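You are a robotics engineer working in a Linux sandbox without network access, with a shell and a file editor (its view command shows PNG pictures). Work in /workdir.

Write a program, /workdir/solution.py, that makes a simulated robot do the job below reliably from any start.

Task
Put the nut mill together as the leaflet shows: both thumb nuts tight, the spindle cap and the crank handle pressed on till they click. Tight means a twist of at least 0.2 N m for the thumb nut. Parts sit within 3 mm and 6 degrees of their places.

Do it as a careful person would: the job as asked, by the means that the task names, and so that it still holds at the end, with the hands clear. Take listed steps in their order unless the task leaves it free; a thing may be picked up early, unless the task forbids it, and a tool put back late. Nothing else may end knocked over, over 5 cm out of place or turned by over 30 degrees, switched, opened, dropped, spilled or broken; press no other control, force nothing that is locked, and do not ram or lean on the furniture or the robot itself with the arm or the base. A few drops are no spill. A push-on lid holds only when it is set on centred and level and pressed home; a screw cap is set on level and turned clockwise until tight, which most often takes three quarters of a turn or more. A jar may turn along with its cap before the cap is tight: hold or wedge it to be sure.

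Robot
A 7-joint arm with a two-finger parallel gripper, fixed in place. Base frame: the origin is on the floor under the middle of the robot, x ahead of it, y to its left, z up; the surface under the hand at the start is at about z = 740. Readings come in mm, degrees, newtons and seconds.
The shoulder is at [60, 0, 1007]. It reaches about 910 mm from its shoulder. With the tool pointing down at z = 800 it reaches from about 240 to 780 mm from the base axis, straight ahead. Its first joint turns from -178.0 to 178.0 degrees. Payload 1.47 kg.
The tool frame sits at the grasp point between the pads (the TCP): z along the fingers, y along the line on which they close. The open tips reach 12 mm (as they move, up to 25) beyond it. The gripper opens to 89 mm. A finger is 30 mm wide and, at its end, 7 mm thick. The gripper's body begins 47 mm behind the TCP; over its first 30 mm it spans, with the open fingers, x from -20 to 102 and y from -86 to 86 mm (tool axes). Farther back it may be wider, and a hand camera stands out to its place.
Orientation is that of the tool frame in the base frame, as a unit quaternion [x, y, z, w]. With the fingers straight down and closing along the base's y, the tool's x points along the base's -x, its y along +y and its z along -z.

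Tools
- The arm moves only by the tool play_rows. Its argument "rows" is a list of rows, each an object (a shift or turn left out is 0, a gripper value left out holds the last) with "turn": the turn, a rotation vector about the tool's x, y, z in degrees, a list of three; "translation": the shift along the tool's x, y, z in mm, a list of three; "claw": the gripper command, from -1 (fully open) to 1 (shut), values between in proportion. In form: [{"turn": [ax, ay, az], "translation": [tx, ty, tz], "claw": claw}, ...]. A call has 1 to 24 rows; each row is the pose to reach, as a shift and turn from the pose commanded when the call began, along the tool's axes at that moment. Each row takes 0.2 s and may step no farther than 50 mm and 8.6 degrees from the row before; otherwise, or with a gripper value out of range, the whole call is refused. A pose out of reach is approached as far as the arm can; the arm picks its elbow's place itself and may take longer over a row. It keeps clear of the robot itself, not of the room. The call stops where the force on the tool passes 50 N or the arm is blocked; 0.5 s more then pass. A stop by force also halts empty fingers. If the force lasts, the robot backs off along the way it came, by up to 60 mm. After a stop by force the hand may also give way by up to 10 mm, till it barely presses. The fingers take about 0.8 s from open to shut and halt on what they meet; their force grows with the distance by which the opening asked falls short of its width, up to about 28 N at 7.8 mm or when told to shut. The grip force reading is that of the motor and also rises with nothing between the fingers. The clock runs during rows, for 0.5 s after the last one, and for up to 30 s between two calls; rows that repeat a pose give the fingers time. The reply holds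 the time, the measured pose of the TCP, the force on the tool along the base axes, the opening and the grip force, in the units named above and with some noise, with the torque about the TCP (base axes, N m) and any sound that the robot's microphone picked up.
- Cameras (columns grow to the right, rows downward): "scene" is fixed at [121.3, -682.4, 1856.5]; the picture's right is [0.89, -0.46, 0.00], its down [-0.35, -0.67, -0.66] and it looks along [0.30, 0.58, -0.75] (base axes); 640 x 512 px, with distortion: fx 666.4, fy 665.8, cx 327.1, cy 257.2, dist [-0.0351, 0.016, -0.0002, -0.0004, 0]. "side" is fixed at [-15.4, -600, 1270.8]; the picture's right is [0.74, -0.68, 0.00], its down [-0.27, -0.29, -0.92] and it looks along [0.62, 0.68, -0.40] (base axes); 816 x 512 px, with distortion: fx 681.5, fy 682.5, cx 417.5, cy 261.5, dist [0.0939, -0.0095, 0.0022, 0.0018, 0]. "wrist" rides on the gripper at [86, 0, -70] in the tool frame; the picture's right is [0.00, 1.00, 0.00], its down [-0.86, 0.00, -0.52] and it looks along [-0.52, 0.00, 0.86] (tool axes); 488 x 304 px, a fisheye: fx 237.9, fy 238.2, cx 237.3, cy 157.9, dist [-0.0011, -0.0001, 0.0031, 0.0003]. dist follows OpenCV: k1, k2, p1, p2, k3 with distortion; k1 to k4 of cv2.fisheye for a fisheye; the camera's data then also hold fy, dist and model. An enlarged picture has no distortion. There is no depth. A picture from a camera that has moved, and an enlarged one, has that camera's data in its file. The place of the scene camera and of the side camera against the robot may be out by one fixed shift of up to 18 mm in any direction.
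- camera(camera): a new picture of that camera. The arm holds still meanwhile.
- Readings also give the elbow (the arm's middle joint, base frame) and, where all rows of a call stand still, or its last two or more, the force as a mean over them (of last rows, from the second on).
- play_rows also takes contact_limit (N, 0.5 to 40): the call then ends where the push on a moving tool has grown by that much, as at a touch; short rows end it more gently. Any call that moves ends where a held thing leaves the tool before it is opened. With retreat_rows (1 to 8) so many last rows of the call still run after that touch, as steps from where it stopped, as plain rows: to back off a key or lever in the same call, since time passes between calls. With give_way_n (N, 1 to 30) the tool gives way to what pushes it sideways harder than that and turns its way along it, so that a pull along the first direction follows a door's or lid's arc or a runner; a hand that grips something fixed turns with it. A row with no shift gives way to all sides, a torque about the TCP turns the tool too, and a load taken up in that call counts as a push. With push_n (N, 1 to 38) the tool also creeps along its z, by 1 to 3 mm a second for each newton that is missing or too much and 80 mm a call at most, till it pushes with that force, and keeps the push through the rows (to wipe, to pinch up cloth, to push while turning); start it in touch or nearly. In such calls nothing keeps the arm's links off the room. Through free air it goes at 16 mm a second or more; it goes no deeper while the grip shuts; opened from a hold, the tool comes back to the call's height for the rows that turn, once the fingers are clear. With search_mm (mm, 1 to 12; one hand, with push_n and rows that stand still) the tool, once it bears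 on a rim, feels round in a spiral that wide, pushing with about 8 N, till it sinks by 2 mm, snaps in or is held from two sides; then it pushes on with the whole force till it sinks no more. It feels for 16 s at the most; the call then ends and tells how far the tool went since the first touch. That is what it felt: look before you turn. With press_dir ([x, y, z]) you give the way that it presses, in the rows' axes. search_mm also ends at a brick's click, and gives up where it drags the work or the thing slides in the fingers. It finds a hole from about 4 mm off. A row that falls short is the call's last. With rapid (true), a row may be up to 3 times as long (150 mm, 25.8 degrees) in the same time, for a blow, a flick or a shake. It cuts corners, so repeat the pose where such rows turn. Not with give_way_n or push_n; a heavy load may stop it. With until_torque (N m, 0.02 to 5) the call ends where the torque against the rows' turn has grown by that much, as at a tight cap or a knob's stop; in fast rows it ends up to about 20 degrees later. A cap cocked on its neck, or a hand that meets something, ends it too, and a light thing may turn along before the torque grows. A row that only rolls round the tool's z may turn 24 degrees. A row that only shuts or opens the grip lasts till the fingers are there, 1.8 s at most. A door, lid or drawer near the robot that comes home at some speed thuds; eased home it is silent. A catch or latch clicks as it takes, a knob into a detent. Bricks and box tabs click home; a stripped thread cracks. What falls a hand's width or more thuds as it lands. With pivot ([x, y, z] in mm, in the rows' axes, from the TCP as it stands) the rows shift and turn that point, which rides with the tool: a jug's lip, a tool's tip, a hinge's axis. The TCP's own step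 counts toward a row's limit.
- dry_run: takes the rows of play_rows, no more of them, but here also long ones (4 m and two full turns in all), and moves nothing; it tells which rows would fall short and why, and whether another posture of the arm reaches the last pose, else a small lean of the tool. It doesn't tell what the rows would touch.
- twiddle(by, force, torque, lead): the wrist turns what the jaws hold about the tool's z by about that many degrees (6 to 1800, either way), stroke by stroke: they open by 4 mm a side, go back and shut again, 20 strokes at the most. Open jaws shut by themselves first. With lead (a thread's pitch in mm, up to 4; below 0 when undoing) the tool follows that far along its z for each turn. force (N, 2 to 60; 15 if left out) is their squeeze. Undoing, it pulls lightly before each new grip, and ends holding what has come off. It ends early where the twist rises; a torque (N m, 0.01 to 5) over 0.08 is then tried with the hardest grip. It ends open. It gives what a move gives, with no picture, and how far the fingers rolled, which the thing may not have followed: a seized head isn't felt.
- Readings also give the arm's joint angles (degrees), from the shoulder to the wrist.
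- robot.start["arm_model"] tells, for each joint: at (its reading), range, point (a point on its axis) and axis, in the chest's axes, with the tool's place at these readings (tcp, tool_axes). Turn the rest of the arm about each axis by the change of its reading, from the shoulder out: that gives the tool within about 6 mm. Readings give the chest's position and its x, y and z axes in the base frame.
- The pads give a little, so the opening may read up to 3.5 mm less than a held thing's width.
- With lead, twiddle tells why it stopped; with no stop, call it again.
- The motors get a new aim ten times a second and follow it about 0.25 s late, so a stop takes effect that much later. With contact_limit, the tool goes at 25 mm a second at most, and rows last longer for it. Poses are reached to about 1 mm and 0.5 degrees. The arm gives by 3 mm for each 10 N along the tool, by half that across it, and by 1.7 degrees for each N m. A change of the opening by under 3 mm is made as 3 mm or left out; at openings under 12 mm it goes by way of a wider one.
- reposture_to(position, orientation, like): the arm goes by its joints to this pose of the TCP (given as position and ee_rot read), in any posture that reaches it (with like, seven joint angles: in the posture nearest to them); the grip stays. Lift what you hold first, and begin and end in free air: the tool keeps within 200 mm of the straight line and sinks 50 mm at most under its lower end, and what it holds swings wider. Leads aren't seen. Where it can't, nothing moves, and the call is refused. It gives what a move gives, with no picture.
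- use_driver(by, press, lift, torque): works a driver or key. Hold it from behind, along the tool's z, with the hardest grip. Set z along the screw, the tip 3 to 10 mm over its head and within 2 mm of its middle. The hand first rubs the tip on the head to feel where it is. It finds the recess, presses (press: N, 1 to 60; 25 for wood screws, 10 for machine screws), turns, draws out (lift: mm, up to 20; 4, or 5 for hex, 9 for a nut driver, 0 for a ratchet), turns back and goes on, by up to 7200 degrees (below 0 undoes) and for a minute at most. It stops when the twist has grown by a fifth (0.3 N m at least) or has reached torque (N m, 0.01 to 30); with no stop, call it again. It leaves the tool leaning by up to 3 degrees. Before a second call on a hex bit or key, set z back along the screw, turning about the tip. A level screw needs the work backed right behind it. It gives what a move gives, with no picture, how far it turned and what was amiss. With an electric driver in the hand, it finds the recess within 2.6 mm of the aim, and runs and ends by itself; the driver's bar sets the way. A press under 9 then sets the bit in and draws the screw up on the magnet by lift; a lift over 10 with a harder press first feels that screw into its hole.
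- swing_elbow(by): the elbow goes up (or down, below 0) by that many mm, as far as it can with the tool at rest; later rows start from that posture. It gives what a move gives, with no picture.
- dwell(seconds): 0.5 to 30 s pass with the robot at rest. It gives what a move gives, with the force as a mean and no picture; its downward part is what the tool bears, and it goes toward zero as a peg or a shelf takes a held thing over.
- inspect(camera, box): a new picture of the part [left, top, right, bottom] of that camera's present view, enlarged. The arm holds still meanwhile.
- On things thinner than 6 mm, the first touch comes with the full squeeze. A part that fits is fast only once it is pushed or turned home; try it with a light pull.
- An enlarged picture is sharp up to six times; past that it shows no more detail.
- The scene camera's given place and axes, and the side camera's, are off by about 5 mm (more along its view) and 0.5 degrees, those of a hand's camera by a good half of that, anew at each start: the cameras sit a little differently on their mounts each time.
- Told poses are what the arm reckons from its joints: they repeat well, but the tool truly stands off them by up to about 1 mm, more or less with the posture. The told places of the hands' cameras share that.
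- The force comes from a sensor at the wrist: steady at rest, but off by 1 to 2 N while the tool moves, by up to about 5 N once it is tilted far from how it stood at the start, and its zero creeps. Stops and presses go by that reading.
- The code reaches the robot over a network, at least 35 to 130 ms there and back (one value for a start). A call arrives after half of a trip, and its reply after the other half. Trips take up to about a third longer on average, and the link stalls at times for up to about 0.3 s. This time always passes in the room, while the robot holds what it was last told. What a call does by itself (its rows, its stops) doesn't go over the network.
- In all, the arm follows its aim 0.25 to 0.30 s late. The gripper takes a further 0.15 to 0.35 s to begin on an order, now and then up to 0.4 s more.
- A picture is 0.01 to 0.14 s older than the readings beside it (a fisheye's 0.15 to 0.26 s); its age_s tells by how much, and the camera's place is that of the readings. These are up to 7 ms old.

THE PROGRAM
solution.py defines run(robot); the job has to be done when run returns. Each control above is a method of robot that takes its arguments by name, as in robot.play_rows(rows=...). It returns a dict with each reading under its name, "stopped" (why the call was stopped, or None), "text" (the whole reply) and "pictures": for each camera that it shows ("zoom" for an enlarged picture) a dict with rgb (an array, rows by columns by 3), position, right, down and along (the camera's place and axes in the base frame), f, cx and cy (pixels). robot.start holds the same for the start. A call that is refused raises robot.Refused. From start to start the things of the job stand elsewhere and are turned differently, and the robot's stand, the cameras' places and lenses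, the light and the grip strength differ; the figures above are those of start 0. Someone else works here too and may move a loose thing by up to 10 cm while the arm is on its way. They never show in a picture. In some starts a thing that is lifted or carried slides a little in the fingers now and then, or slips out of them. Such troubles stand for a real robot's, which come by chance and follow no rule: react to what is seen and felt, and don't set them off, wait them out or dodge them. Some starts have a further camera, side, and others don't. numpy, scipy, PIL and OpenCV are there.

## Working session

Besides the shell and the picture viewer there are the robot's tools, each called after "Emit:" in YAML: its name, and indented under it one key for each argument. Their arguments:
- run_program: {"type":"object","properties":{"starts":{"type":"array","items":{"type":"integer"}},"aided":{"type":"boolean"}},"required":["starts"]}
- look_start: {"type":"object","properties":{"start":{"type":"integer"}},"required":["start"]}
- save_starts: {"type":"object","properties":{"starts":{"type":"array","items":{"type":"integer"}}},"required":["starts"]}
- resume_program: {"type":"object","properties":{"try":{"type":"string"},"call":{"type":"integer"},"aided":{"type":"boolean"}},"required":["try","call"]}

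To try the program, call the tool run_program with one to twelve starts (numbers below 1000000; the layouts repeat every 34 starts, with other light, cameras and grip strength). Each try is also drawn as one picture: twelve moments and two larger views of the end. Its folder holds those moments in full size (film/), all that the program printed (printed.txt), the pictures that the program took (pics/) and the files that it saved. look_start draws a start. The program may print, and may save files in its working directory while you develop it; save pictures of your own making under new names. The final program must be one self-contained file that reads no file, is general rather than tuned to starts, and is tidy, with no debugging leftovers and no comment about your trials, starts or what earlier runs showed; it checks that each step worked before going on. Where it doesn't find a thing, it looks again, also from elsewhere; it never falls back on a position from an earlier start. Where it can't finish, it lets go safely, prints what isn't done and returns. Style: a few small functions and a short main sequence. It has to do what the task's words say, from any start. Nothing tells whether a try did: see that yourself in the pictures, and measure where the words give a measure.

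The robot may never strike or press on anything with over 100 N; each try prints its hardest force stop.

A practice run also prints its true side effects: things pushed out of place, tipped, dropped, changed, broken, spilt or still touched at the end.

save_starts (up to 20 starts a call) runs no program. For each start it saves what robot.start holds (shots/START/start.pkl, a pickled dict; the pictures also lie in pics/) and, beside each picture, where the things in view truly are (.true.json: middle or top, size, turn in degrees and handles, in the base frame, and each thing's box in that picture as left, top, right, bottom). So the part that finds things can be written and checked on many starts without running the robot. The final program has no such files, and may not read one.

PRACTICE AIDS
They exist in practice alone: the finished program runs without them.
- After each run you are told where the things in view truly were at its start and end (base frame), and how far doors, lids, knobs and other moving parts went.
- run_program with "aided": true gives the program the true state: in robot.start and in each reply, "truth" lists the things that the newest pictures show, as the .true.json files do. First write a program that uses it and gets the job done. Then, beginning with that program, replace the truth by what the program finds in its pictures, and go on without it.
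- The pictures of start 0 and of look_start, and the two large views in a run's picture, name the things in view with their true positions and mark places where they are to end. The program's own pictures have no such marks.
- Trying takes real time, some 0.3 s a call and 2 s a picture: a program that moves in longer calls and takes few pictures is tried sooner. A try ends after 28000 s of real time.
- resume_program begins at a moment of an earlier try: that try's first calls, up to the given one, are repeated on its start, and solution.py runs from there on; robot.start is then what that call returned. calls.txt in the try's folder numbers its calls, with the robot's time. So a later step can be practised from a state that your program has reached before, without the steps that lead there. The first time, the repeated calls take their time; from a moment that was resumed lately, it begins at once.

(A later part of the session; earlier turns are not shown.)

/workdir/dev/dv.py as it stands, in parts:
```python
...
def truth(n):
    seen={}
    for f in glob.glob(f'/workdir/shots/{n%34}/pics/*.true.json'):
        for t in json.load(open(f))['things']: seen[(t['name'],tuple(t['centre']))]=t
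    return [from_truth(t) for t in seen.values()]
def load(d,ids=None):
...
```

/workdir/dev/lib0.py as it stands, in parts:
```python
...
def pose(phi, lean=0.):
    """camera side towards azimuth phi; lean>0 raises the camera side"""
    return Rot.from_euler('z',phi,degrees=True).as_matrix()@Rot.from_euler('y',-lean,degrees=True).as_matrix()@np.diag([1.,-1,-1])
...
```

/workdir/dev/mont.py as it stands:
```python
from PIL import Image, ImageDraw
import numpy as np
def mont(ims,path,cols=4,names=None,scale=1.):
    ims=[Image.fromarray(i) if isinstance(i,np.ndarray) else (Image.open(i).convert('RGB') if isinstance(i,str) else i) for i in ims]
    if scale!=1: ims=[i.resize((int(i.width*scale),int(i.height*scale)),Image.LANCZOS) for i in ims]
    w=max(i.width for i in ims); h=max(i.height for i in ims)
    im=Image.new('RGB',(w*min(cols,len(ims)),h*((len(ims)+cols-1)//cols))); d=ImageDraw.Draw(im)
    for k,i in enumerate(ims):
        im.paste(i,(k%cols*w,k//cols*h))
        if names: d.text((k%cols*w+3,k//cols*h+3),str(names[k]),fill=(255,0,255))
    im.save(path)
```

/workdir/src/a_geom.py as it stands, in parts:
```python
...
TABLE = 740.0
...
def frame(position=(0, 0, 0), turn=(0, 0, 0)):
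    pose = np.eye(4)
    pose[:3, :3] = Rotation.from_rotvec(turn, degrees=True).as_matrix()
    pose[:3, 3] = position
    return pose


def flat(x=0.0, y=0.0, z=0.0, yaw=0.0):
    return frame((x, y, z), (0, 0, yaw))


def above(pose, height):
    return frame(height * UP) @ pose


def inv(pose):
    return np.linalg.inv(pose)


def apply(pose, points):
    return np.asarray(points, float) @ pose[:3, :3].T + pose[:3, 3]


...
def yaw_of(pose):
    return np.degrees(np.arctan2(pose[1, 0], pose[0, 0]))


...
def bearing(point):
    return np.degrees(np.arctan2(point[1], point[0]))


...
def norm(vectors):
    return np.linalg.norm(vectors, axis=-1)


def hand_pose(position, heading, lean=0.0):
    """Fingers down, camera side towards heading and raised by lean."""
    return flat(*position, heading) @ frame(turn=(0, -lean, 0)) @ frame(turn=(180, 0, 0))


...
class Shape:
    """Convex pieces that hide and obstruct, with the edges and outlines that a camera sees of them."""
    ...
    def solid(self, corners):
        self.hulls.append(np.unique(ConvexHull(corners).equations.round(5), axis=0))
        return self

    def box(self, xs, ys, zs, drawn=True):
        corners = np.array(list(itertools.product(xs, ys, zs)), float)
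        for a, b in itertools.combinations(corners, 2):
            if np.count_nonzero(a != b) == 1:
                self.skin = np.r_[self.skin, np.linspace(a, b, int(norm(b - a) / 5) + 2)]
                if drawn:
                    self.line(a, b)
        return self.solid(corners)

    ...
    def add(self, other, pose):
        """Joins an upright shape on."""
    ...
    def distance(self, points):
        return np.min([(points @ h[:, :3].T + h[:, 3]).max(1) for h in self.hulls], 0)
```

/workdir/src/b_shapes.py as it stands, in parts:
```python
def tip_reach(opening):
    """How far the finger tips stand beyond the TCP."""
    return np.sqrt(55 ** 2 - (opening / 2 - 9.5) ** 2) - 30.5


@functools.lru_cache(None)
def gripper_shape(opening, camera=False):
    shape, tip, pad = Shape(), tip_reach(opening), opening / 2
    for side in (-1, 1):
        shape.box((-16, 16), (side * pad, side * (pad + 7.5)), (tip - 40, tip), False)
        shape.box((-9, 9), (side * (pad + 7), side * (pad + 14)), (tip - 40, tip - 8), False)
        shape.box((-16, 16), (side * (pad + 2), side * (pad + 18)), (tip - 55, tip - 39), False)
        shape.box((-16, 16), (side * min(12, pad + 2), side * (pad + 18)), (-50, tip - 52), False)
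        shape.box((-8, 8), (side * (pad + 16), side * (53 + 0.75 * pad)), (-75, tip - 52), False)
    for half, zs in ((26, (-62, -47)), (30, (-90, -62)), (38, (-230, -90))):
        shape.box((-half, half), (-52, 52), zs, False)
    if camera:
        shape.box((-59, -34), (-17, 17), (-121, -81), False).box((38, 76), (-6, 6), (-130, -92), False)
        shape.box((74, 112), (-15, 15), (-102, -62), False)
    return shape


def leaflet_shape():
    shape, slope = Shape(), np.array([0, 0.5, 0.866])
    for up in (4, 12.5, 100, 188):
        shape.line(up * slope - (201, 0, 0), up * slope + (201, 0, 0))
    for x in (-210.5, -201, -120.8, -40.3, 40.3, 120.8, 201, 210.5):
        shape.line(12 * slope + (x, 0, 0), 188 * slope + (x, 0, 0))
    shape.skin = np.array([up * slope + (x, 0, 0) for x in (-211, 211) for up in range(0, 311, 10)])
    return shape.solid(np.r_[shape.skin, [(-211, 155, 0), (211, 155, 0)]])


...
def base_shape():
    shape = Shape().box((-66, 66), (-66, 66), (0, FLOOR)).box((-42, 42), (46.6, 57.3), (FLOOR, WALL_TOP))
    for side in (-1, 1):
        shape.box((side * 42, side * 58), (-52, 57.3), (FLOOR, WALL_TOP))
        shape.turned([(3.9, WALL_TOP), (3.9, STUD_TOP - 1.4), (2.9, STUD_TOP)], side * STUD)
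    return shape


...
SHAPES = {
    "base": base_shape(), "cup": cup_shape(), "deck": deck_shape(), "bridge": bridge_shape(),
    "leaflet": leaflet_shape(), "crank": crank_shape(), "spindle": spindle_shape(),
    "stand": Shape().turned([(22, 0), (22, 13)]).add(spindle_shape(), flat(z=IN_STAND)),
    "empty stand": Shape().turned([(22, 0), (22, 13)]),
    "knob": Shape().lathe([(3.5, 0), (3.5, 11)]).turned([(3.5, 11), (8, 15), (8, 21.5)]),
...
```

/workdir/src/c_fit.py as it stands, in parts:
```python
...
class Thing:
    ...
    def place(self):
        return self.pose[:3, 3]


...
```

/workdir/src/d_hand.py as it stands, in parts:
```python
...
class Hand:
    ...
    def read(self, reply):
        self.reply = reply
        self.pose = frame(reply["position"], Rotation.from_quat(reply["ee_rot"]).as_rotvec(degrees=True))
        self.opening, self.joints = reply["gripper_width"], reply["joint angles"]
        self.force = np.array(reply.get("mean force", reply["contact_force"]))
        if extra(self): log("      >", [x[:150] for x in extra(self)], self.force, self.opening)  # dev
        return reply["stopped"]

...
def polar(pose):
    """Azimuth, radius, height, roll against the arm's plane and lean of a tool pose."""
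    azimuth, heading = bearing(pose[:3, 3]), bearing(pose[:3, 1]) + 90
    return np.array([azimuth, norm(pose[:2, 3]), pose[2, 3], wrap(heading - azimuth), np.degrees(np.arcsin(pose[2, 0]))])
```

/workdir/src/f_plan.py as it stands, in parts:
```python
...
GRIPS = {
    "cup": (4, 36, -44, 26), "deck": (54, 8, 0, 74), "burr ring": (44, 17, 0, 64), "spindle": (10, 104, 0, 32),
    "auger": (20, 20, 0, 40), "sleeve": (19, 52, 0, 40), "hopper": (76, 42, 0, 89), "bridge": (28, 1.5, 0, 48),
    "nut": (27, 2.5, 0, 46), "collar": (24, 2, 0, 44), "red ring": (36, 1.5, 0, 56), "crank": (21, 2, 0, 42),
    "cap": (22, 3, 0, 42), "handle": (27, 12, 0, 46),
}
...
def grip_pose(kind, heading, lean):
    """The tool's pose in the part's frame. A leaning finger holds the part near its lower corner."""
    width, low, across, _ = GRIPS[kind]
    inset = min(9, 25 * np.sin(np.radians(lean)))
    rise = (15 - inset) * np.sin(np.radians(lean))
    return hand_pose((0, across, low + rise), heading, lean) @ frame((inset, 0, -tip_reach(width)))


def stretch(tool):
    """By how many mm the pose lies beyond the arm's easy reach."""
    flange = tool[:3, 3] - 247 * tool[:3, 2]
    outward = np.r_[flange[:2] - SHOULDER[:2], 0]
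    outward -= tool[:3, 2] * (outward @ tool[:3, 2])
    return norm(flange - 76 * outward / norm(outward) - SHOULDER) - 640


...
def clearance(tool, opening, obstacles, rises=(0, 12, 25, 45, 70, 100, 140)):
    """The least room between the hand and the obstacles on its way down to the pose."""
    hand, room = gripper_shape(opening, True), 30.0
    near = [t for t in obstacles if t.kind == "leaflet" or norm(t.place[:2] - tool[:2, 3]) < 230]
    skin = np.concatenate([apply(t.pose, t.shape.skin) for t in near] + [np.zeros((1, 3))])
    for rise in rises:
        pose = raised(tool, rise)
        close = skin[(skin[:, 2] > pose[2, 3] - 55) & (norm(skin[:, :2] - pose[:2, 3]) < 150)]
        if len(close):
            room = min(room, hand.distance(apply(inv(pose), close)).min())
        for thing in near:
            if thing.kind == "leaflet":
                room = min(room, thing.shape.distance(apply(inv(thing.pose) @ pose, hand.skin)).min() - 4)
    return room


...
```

View /workdir/pics/m1.png

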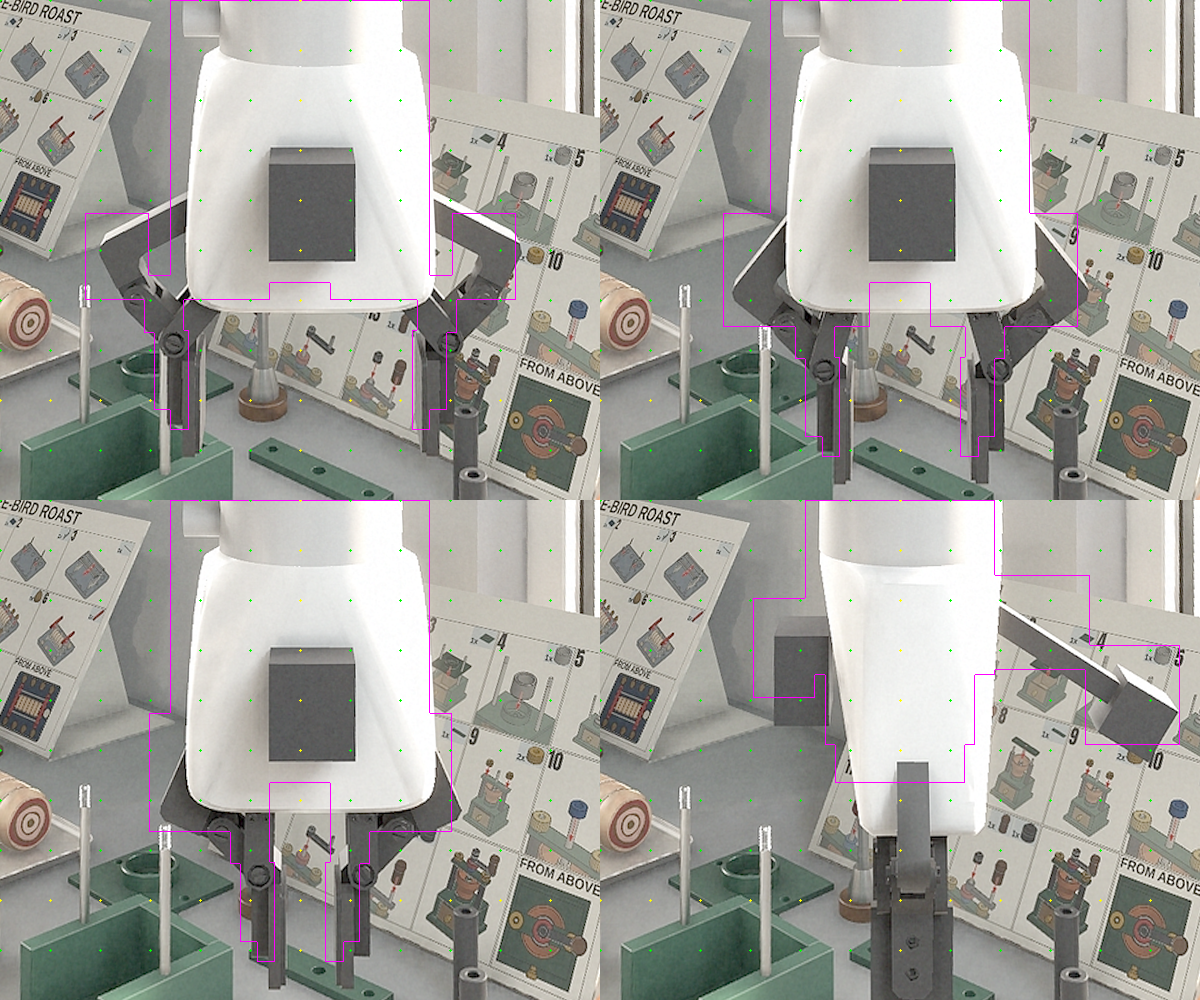

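```bash
cd /workdir; python3 - <<'E'
p='/workdir/src/b_shapes.py'; s=open(p).read()
a=s.index("@functools.lru_cache(None)\ndef gripper_shape"); b=s.index("def leaflet_shape")
s=s[:a]+'''@functools.lru_cache(None)
def gripper_shape(opening):
    shape, tip, pad = Shape(), tip_reach(opening), opening / 2
    knuckle = (53 + 0.73 * pad, tip - 66 - 0.3 * pad)
    for side in (-1, 1):
        for half, outline in (
                (16, [(pad, tip), (pad + 7.5, tip), (pad + 7.5, tip - 40), (pad, tip - 40)]),
                (9, [(pad + 7, tip - 8), (pad + 14, tip - 8), (pad + 14, tip - 40), (pad + 7, tip - 40)]),
                (16, [(pad + 2, tip - 39), (pad + 17, tip - 39), (pad + 17, tip - 50), (min(12, pad + 2), -50), (38, -50)]),
                (9, [(pad + 17, tip - 42), (pad + 34, tip - 60), knuckle, (knuckle[0], knuckle[1] - 12), (45, -98), (38, -50)])):
            shape.lump([(x, side * y, z) for x in (-half, half) for y, z in outline])
    shape.lump([(x * half, y, z) for half, z in ((22, -47), (38, -140), (38, -230)) for x in (-1, 1) for y in (-51, 51)])
    shape.box((-57, -30), (-17, 17), (-121, -79), False).box((74, 111), (-15, 15), (-104, -64), False)
    return shape.lump([(x, y, z) for x, z in ((35, -130), (35, -112), (85, -85), (85, -100)) for y in (-6, 6)])


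'''+s[b:]
open(p,'w').write(s)
p='/workdir/src/a_geom.py'; s=open(p).read()
s=s.replace('''    def box(self''','''    def lump(self, corners):
        """A convex piece whose edges are not looked for."""
        for a, b in itertools.combinations(np.array(corners, float), 2):
            self.skin = np.r_[self.skin, np.linspace(a, b, int(norm(b - a) / 25) + 2)]
        return self.solid(corners)

    def box(self''')
open(p,'w').write(s)
p='/workdir/src/f_plan.py'; s=open(p).read()
s=s.replace("gripper_shape(opening, True)","gripper_shape(opening)")
open(p,'w').write(s)
E
OMP_NUM_THREADS=1 python3 dev/t_plan.py; cat > dev/t_x.py <<'E'
exec(open('dev/dv.py').read())
for n,kind,at in ((1,'deck',64),(8,'deck',64),(14,'deck',64),(14,'burr ring',70)):
    T=[Thing(k,p) for k,p in pickle.load(open(f'dev/layout{n}.pkl','rb'))]; t=[t for t in T if t.kind==kind][0]; T=[x for x in T if x is not t and x.kind!='cup']
    print(n,kind,t.place,yaw_of(t.pose))
    for lean in (15,22,30,38):
        print('  L',lean,' '.join('%d:%.0f/%.0f'%(polar(p)[3],stretch(p),clearance(p,GRIPS[kind][3],T)) for p in [t.pose@grip_pose(kind,bearing(t.place)-yaw_of(t.pose)+h,lean) for h in range(-75,76,15)]))
E
python3 dev/t_x.py
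```

```text
0 4s crank 11 L0
1 3s deck inf r824; crank 21 L0
2 4s bridge inf r711; crank 9 L0
3 5s crank 11 L8
4 4s nut 10 L0; crank 9 L0
5 4s crank inf r552
6 5s deck 11 L8; crank 10 L0
7 4s deck 11 L8; bridge 9 L0; crank 9 L0
8 3s deck inf r859; crank 9 L0
9 5s deck inf r807; crank 10 L8
10 4s crank 10 L0
11 4s deck inf r808; crank 9 L0
12 4s deck inf r803; crank 10 L0
13 5s crank 10 L0
14 4s deck inf r823; burr ring 27 L30; crank 9 L0
15 5s deck 12 L8; bridge inf r713; crank 11 L0
16 5s bridge inf r634; crank 10 L8
1 deck [784.1  253.01 740.  ] 97.0
  L 15 -74:39/28 -59:23/25 -44:10/30 -29:-0/30 -14:-7/30 0:-9/30 14:-8/30 29:-2/30 44:8/30 59:21/28 74:36/30
  L 22 -74:35/30 -59:12/30 -44:-7/30 -29:-22/30 -14:-31/30 0:-35/30 14:-32/30 29:-24/24 44:-10/30 59:8/16 74:30/23
  L 30 -75:32/30 -60:1/30 -45:-25/30 -30:-45/30 -15:-58/30 0:-62/30 15:-59/30 30:-48/22 45:-30/28 60:-4/3 75:26/5
  L 38 -75:31/30 -60:-8/30 -45:-41/30 -30:-65/30 -15:-79/30 0:-85/30 15:-81/30 30:-68/22 45:-46/19 60:-14/3 75:24/-4
8 deck [ 848. -136.  740.] 47.00000000000001
  L 15 -74:69/2 -59:54/14 -44:41/30 -29:31/30 -14:25/30 0:23/30 14:25/30 29:32/30 44:42/30 59:55/19 74:70/2
  L 22 -74:64/6 -59:42/22 -44:23/30 -29:9/30 -14:0/30 0:-2/30 14:1/30 29:10/30 44:25/30 59:44/25 74:66/4
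  L 30 -75:60/7 -60:29/26 -45:4/30 -30:-15/30 -15:-26/30 0:-30/30 15:-26/30 30:-14/30 45:6/30 60:32/28 75:62/8
  L 38 -75:57/7 -60:19/30 -45:-12/30 -30:-35/30 -15:-48/30 0:-52/30 15:-48/30 30:-34/30 45:-10/30 60:23/29 75:61/6
14 deck [786.97 240.96 740.  ] 92.99999999999999
  L 15 -74:37/30 -59:22/30 -44:9/30 -29:-2/30 -14:-8/30 0:-11/30 14:-9/30 29:-3/30 44:7/30 59:20/30 74:35/30
  L 22 -74:34/30 -59:11/30 -44:-8/30 -29:-23/30 -14:-32/30 0:-36/30 14:-34/30 29:-25/30 44:-11/30 59:7/30 74:29/30
  L 30 -75:31/30 -60:-0/30 -45:-27/30 -30:-47/30 -15:-59/30 0:-64/30 15:-60/30 30:-49/30 45:-31/30 60:-5/30 75:25/30
  L 38 -75:30/30 -60:-9/30 -45:-42/30 -30:-66/30 -15:-81/30 0:-86/30 15:-82/30 30:-69/30 45:-47/30 60:-15/28 75:23/15
14 burr ring [ 810. -248.  740.] 0.0
  L 15 -74:59/8 -59:43/7 -44:30/12 -29:21/28 -14:15/30 0:13/30 14:15/27 29:22/30 44:32/30 59:46/24 74:61/13
  L 22 -75:53/9 -60:31/13 -45:12/25 -30:-2/28 -15:-10/29 0:-13/26 15:-9/30 30:0/30 45:15/30 60:35/30 75:57/16
  L 30 -75:48/8 -60:18/16 -45:-8/28 -30:-27/25 -15:-38/30 0:-41/30 15:-37/26 30:-24/30 45:-4/30 60:23/30 75:54/16
  L 38 -75:46/-2 -60:7/8 -45:-24/13 -30:-47/11 -15:-61/29 0:-64/27 15:-59/23 30:-44/30 45:-20/30 60:14/30 75:53/16
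```

```bash
cd /workdir; cat > src/f_plan.py <<'E'
# ---------------------------------------------------------------- choosing grips

# A hold: the part's width there, the finger tips' height, its place on the part, the step between headings.
Hold = collections.namedtuple("Hold", "width low x y turn", defaults=(0, 0, 15))
HOLDS = {
    "cup": [Hold(4, 35, 0, -44, 180), Hold(4, 30, 0, 44, 180)], "deck": [Hold(54, 8)], "burr ring": [Hold(44, 17)],
    "spindle": [Hold(10, 104)], "auger": [Hold(20, 17)], "sleeve": [Hold(19, 52)], "hopper": [Hold(76, 40)],
    "bridge": [Hold(28, 1.5, x, 0, 180) for x in (0, -25, 25, -48, 48)], "nut": [Hold(27, 2)], "collar": [Hold(24, 2)],
    "red ring": [Hold(36, 1.5)], "crank": [Hold(21, 2, turn=180), Hold(13, 1.5, 32, 0, 180), Hold(21, 8)],
    "cap": [Hold(22, 2)], "handle": [Hold(27, 12)],
}
Grip = collections.namedtuple("Grip", "cost width tool goal")
SHOULDER = np.array([60.0, 0.0, 1007.0])


def grip_pose(hold, heading, lean):
    """The tool's pose in the part's frame. A leaning finger holds the part near its lower corner."""
    inset = min(9, 25 * np.sin(np.radians(lean)))
    rise = (15 - inset) * np.sin(np.radians(lean))
    return hand_pose((hold.x, hold.y, hold.low + rise), heading, lean) @ frame((inset, 0, -tip_reach(hold.width)))


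def open_for(width):
    return int(np.clip(width + 14, 22, 89))


def stretch(tool):
    """By how many mm the pose lies beyond the arm's easy reach."""
    flange = tool[:3, 3] - 247 * tool[:3, 2]
    outward = np.r_[flange[:2] - SHOULDER[:2], 0]
    outward -= tool[:3, 2] * (outward @ tool[:3, 2])
    return norm(flange - 76 * outward / norm(outward) - SHOULDER) - 640


def raised(tool, rise):
    """The pose lifted, and drawn in where the arm does not reach so high."""
    lifted = above(tool, rise)
    while stretch(lifted) > 0:
        lifted = frame(apply(flat(yaw=bearing(tool[:3, 3])), (-2, 0, 0))) @ lifted
    return lifted


def clearance(tool, opening, obstacles):
    """The least room between the hand and the obstacles on its way down to the pose."""
    hand, room = gripper_shape(opening), 30.0
    near = [t for t in obstacles if t.kind == "leaflet" or norm(t.place[:2] - tool[:2, 3]) < 230]
    skin = np.concatenate([apply(t.pose, t.shape.skin) for t in near] + [np.zeros((1, 3))])
    for rise in (0, 12, 25, 45, 70, 100, 140):
        pose = raised(tool, rise)
        close = skin[(skin[:, 2] > pose[2, 3] - 55) & (norm(skin[:, :2] - pose[:2, 3]) < 150)]
        if len(close):
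            room = min(room, hand.distance(apply(inv(pose), close)).min())
        for thing in near:
            if thing.kind == "leaflet":
                room = min(room, thing.shape.distance(apply(inv(thing.pose) @ pose, hand.skin)).min() - 4)
    return room


def pose_cost(tool, opening, obstacles):
    roll = abs(polar(tool)[3])
    if stretch(tool) > 0 or roll > 162:
        return np.inf
    room = clearance(tool, opening, obstacles)
    return np.inf if room < 1 else roll / 180 + 20 / room + max(0, stretch(tool) + 15) / 10


def plan_grip(part, goals, obstacles, leans=(0, 8, 15, 22, 30)):
    """The best grip that suits both where the part is and one of the goal poses, or None."""
    best = Grip(40, None, None, None)
    for (rank, hold), lean in itertools.product(enumerate(HOLDS[part.kind]), leans):
        handicap, opening = 3 * rank + lean / 4, open_for(hold.width)
        if handicap + 1 > best.cost:
            continue
        tools = [grip_pose(hold, heading, lean) for heading in range(0, 360, hold.turn)]
        costs = [handicap + pose_cost(part.pose @ tool, opening, obstacles) for tool in tools]
        for k in np.argsort(costs)[:None if part.kind in SYMMETRY else 1]:
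            for goal in goals if costs[k] + 0.6 < best.cost else ():
                cost = costs[k] + pose_cost(goal @ tools[k], opening, obstacles)
                if cost < best.cost:
                    best = Grip(cost, hold.width, tools[k], goal)
    return best if best.width else None


def turns_of(kind, pose):
    """The poses in which the part sits the same."""
    return [pose @ flat(yaw=yaw) for yaw in range(0, 360, SYMMETRY.get(kind, 15))]


def free_places(part, obstacles, area):
    """For each way that the part may be turned, the roomiest place for it within the area."""
    cells = np.stack(np.meshgrid(np.arange(200, 900, 5.0), np.arange(-650, 650, 5.0)), -1)
    room = 25 - (cells @ area.equations[:, :2].T + area.equations[:, 2]).max(-1)
    for thing, z in itertools.product(obstacles, (3, 45)):
        points = np.c_[cells.reshape(-1, 2), np.full(room.size, TABLE + z)]
        room = np.minimum(room, thing.shape.distance(apply(inv(thing.pose), points)).reshape(room.shape))
    places = []
    for yaw in range(0, min(360, 2 * SYMMETRY.get(part.kind, 15)), 30):
        outline = (apply(flat(yaw=yaw), part.shape.skin)[:, :2] / 5 + 20).round().astype(np.int32)
        free = cv2.erode(room.astype(np.float32), cv2.fillConvexPoly(np.zeros((41, 41), np.uint8), cv2.convexHull(outline), 1))
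        worth = np.minimum(free, 40) - 0.2 * np.maximum(abs(norm(cells) - 550) - 120, 0) - 0.01 * norm(cells - part.place[:2])
        spot = np.unravel_index(np.where(free > 6, worth, -np.inf).argmax(), free.shape)
        if free[spot] > 6:
            places += turns_of(part.kind, flat(*cells[spot], TABLE, yaw)) if part.kind not in SYMMETRY else [flat(*cells[spot], TABLE, yaw)]
    return places


E
python3 - <<'E'
p='/workdir/src/b_shapes.py'; s=open(p).read()
s=s.rstrip('\n')+'''
SYMMETRY = {"base": 360, "cup": 360, "crank": 360, "leaflet": 360, "deck": 180, "bridge": 180}


'''
open(p,'w').write(s)
E
cat > dev/t_plan.py <<'E'
exec(open('dev/dv.py').read())
import os,time
PLAN=[('cup',(0,0,10),0),('deck',(0,0,64),0),('burr ring',(0,0,70),0),('spindle',(0,0,64),0),('auger',(0,0,98),12),('sleeve',(-50,0,70),0),('sleeve',(50,0,70),0),('hopper',(0,0,85),11),('bridge',(0,0,144),0),('nut',(-50,0,152),0),('nut',(50,0,152),0),('collar',(0,0,152),0),('red ring',(0,0,164),0),('crank',(0,0,175),0),('cap',(0,0,190),0),('handle',(68,0,182),0)]
for n in range(17):
    if os.path.exists(f'dev/layout{n}.pkl'): T=[Thing(k,p) for k,p in pickle.load(open(f'dev/layout{n}.pkl','rb'))]
    else:
        T=truth(n); sp=[t for t in T if t.kind=='spindle'][0]; T.append(Thing('leaflet',flat(max(t.place[0] for t in T if abs(t.place[1]-sp.place[1]+60)<210)+45,sp.place[1]-60,740,-90)))
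    area=ConvexHull([t.place[:2] for t in T if t.kind!='leaflet'])
    for t in T:
        if t.kind=='stand': t.kind='spindle'; t.shape=SHAPES['spindle']; t.pose=above(t.pose,7)
    b=[t for t in T if t.kind=='base'][0]; b.shape=base_shape(); out=[]; t0=time.time()
    for kind,at,short in PLAN:
        ts=[t for t in T if t.kind==kind]
        if not ts: continue
        t=ts[0]; T.remove(t); seats=turns_of(kind,above(b.pose@frame(at),short)); L=[(0,)] if kind=='nut' else []
        g=plan_grip(t,seats,T,*L)
        if g is None:
            P=free_places(t,T,area); Q=[p for p in P if plan_grip(Thing(kind,p),seats,T,(0,))]; g=plan_grip(t,Q,T)
            out.append('%s REGRIP %d/%d'%(kind,len(Q),len(P))+(' %.0f L%.0f %s'%(g.cost,polar(g.tool)[4],g.goal[:2,3]) if g else ' NONE'))
        elif g.cost>12 or polar(g.tool)[4]>16: out.append('%s %.0f L%.0f'%(kind,g.cost,polar(g.tool)[4]))
        b.shape.add(t.shape,frame(at))
    print(n,'%.0fs'%(time.time()-t0),'; '.join(out))
E
OMP_NUM_THREADS=1 python3 dev/t_plan.py
```

```text
0 6s 
1 10s deck REGRIP 12/12 6 L15 [650. 180.]; spindle 7 L22
2 5s bridge 28 L30
3 5s 
4 4s 
5 5s 
6 5s 
7 4s 
8 6s deck REGRIP 12/12 8 L22 [ 470. -325.]
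9 6s deck REGRIP 2/2 5 L15 [695. 290.]
10 5s 
11 9s deck REGRIP 12/12 5 L15 [600.   0.]
12 7s deck REGRIP 8/8 5 L15 [665. -75.]; red ring 8 L22
13 4s 
14 12s deck REGRIP 12/12 6 L15 [430. -60.]; burr ring REGRIP 24/24 7 L22 [ 440. -140.]; spindle 7 L22
15 6s deck 12 L8; bridge 30 L30
16 4s bridge 26 L30
```

```bash
cd /workdir; ls; ls src dev runs; wc -l src/*.py; cat src/a_geom.py
```

```text
dev
pics
runs
shots
solution.py
src
start0
dev:
build.sh
common.py
dv.py
layout0.pkl
layout1.pkl
layout11.pkl
layout12.pkl
layout14.pkl
layout2.pkl
layout4.pkl
layout6.pkl
layout8.pkl
layout9.pkl
lib0.py
m_exp1.py
m_exp2.py
m_grip.py
m_survey.py
meas0.py
meas1.py
meas2.py
meas3.py
meas4.py
meas5.py
mont.py
t_cal.py
t_crops.py
t_find.py
t_plan.py
t_slide.py
t_stat.py
t_x.py

runs:
001_start0
003_start0
004_start0
005_start0
006_start0
006_start8
007_start0
008_start0
009_start0
009_start1
009_start11
009_start12
009_start14
009_start2
009_start4
009_start6
009_start8
009_start9
010_start0

src:
a_geom.py
b_shapes.py
c_fit.py
d_hand.py
e_find.py
f_plan.py
  183 src/a_geom.py
   94 src/b_shapes.py
  163 src/c_fit.py
  103 src/d_hand.py
  141 src/e_find.py
  106 src/f_plan.py
  790 total
"""Puts the nut mill together, guided by edge models of its parts in the wrist camera."""
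import collections
import functools
import itertools

import cv2
import numpy as np
from scipy.spatial import ConvexHull
from scipy.spatial.transform import Rotation

TABLE = 740.0
UP = np.array([0.0, 0.0, 1.0])


# ---------------------------------------------------------------- poses (4 x 4; mm, degrees)

def frame(position=(0, 0, 0), turn=(0, 0, 0)):
    pose = np.eye(4)
    pose[:3, :3] = Rotation.from_rotvec(turn, degrees=True).as_matrix()
    pose[:3, 3] = position
    return pose


def flat(x=0.0, y=0.0, z=0.0, yaw=0.0):
    return frame((x, y, z), (0, 0, yaw))


def above(pose, height):
    return frame(height * UP) @ pose


def inv(pose):
    return np.linalg.inv(pose)


def apply(pose, points):
    return np.asarray(points, float) @ pose[:3, :3].T + pose[:3, 3]


def turn_of(pose):
    return Rotation.from_matrix(pose[:3, :3]).as_rotvec(degrees=True)


def yaw_of(pose):
    return np.degrees(np.arctan2(pose[1, 0], pose[0, 0]))


def tilt_of(pose):
    return np.degrees(np.arccos(np.clip(pose[2, 2], -1, 1)))


def bearing(point):
    return np.degrees(np.arctan2(point[1], point[0]))


def wrap(angle, period=360):
    return (angle + period / 2) % period - period / 2


def norm(vectors):
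    return np.linalg.norm(vectors, axis=-1)


def hand_pose(position, heading, lean=0.0):
    """Fingers down, camera side towards heading and raised by lean."""
    return flat(*position, heading) @ frame(turn=(0, -lean, 0)) @ frame(turn=(180, 0, 0))


# ---------------------------------------------------------------- shapes

class Shape:
    """Convex pieces that hide and obstruct, with the edges and outlines that a camera sees of them."""

    def __init__(self):
        self.hulls, self.cones = [], []
        self.edges = np.zeros((0, 6))
        self.skin = np.zeros((0, 3))
        self.tags = []  # dev

    def line(self, a, b):
        a, b = np.array(a, float), np.array(b, float)
        n = max(2, int(norm(b - a) / 2.5))
        points = a + np.outer((np.arange(n) + 0.5) / n, b - a)
        self.edges = np.r_[self.edges, np.c_[points, np.tile((b - a) / norm(b - a), (n, 1))]]
        self.tags += [('line', tuple(a.tolist()), tuple(b.tolist()))] * n  # dev
        return self

    def circle(self, radius, z, x=0.0, y=0.0):
        angle = np.linspace(0, 2 * np.pi, int(np.clip(4 * radius, 20, 80)), endpoint=False)
        c, s, o = np.cos(angle), np.sin(angle), 0 * angle
        self.edges = np.r_[self.edges, np.c_[x + radius * c, y + radius * s, z + o, -s, c, o]]
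        self.tags += [('circle', radius, z, x, y)] * len(c)  # dev
        return self

    def solid(self, corners):
        self.hulls.append(np.unique(ConvexHull(corners).equations.round(5), axis=0))
        return self

    def lump(self, corners):
        """A convex piece whose edges are not looked for."""
        for a, b in itertools.combinations(np.array(corners, float), 2):
            self.skin = np.r_[self.skin, np.linspace(a, b, int(norm(b - a) / 25) + 2)]
        return self.solid(corners)

    def box(self, xs, ys, zs, drawn=True):
        corners = np.array(list(itertools.product(xs, ys, zs)), float)
        for a, b in itertools.combinations(corners, 2):
            if np.count_nonzero(a != b) == 1:
                self.skin = np.r_[self.skin, np.linspace(a, b, int(norm(b - a) / 5) + 2)]
                if drawn:
                    self.line(a, b)
        return self.solid(corners)

    def lathe(self, profile, x=0.0, y=0.0):
        """A convex body of revolution from (radius, z) pairs."""
        angle = np.linspace(0, 2 * np.pi, 16, endpoint=False)

        def ring(r, z):
            return np.c_[x + r * np.cos(angle), y + r * np.sin(angle), z + 0 * angle]

        for low, high in zip(profile, profile[1:]):
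            if high[1] - low[1] > 3:
                self.cones.append((x, y, *low, *high))
            for r, z in np.linspace(low, high, int((high[1] - low[1]) / 6) + 2):
                self.skin = np.r_[self.skin, ring(r, z)[::1 if r > 7 else 4]]
        return self.solid(np.concatenate([ring(*p) for p in profile]))

    def turned(self, profile, x=0.0, y=0.0):
        for radius, z in profile:
            self.circle(radius, z, x, y)
        return self.lathe(profile, x, y)

    def tube(self, radius, height, bore, chamfer=0.8):
        self.circle(bore, height - chamfer).circle(bore + chamfer, height)
        return self.turned([(radius, 0.5), (radius, height - chamfer), (radius - chamfer, height)])

    def add(self, other, pose):
        """Joins an upright shape on."""
        self.hulls += [planes @ inv(pose) for planes in other.hulls]
        self.edges = np.r_[self.edges, np.c_[apply(pose, other.edges[:, :3]), other.edges[:, 3:] @ pose[:3, :3].T]]
        self.skin = np.r_[self.skin, apply(pose, other.skin)]
        self.tags += other.tags  # dev
        for x, y, r0, z0, r1, z1 in other.cones:
            x, y, rise = apply(pose, (x, y, 0))
            self.cones.append((x, y, r0, z0 + rise, r1, z1 + rise))
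        return self

    @property
    def top(self):
        return self.skin[:, 2].max()

    def outline(self, eye):
        """Edge points with tangents, including the flanks of round pieces as seen from eye."""
        rows = [self.edges]
        self.cone_tags = []  # dev
        for x, y, r0, z0, r1, z1 in self.cones:
            slope = (r1 - r0) / (z1 - z0)
            cosine = (r0 + slope * (eye[2] - z0)) / (np.hypot(eye[0] - x, eye[1] - y) + 1e-9)
            for side in (-1, 1) if abs(cosine) < 0.9 else ():
                angle = np.arctan2(eye[1] - y, eye[0] - x) + side * np.arccos(cosine)
                along = np.array([slope * np.cos(angle), slope * np.sin(angle), 1])
                foot = np.array([x + r0 * np.cos(angle), y + r0 * np.sin(angle), z0])
                n = int(np.clip((z1 - z0) / 1.5, 3, 30))
                points = foot + np.outer((np.arange(n) + 0.5) / n * (z1 - z0), along)
                rows.append(np.c_[points, np.tile(along / norm(along), (n, 1))])
                self.cone_tags += [('cone', x, y, r0, z0, r1, z1)] * n  # dev
        return np.concatenate(rows)

    def hides(self, points, eye, margin):
        """Which points lie behind the shape, grown by margin, as seen from eye."""
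        hidden = np.zeros(len(points), bool)
        for planes in self.hulls:
            start = points @ planes[:, :3].T + planes[:, 3] - margin
            rate = (eye - points) @ planes[:, :3].T + 1e-9
            cross = -start / rate
            enter = np.where(rate < 0, cross, 0).max(1).clip(0)
            hidden |= enter < np.where(rate > 0, cross, 1).min(1).clip(None, 1)
        return hidden

    def distance(self, points):
        return np.min([(points @ h[:, :3].T + h[:, 3]).max(1) for h in self.hulls], 0)
```

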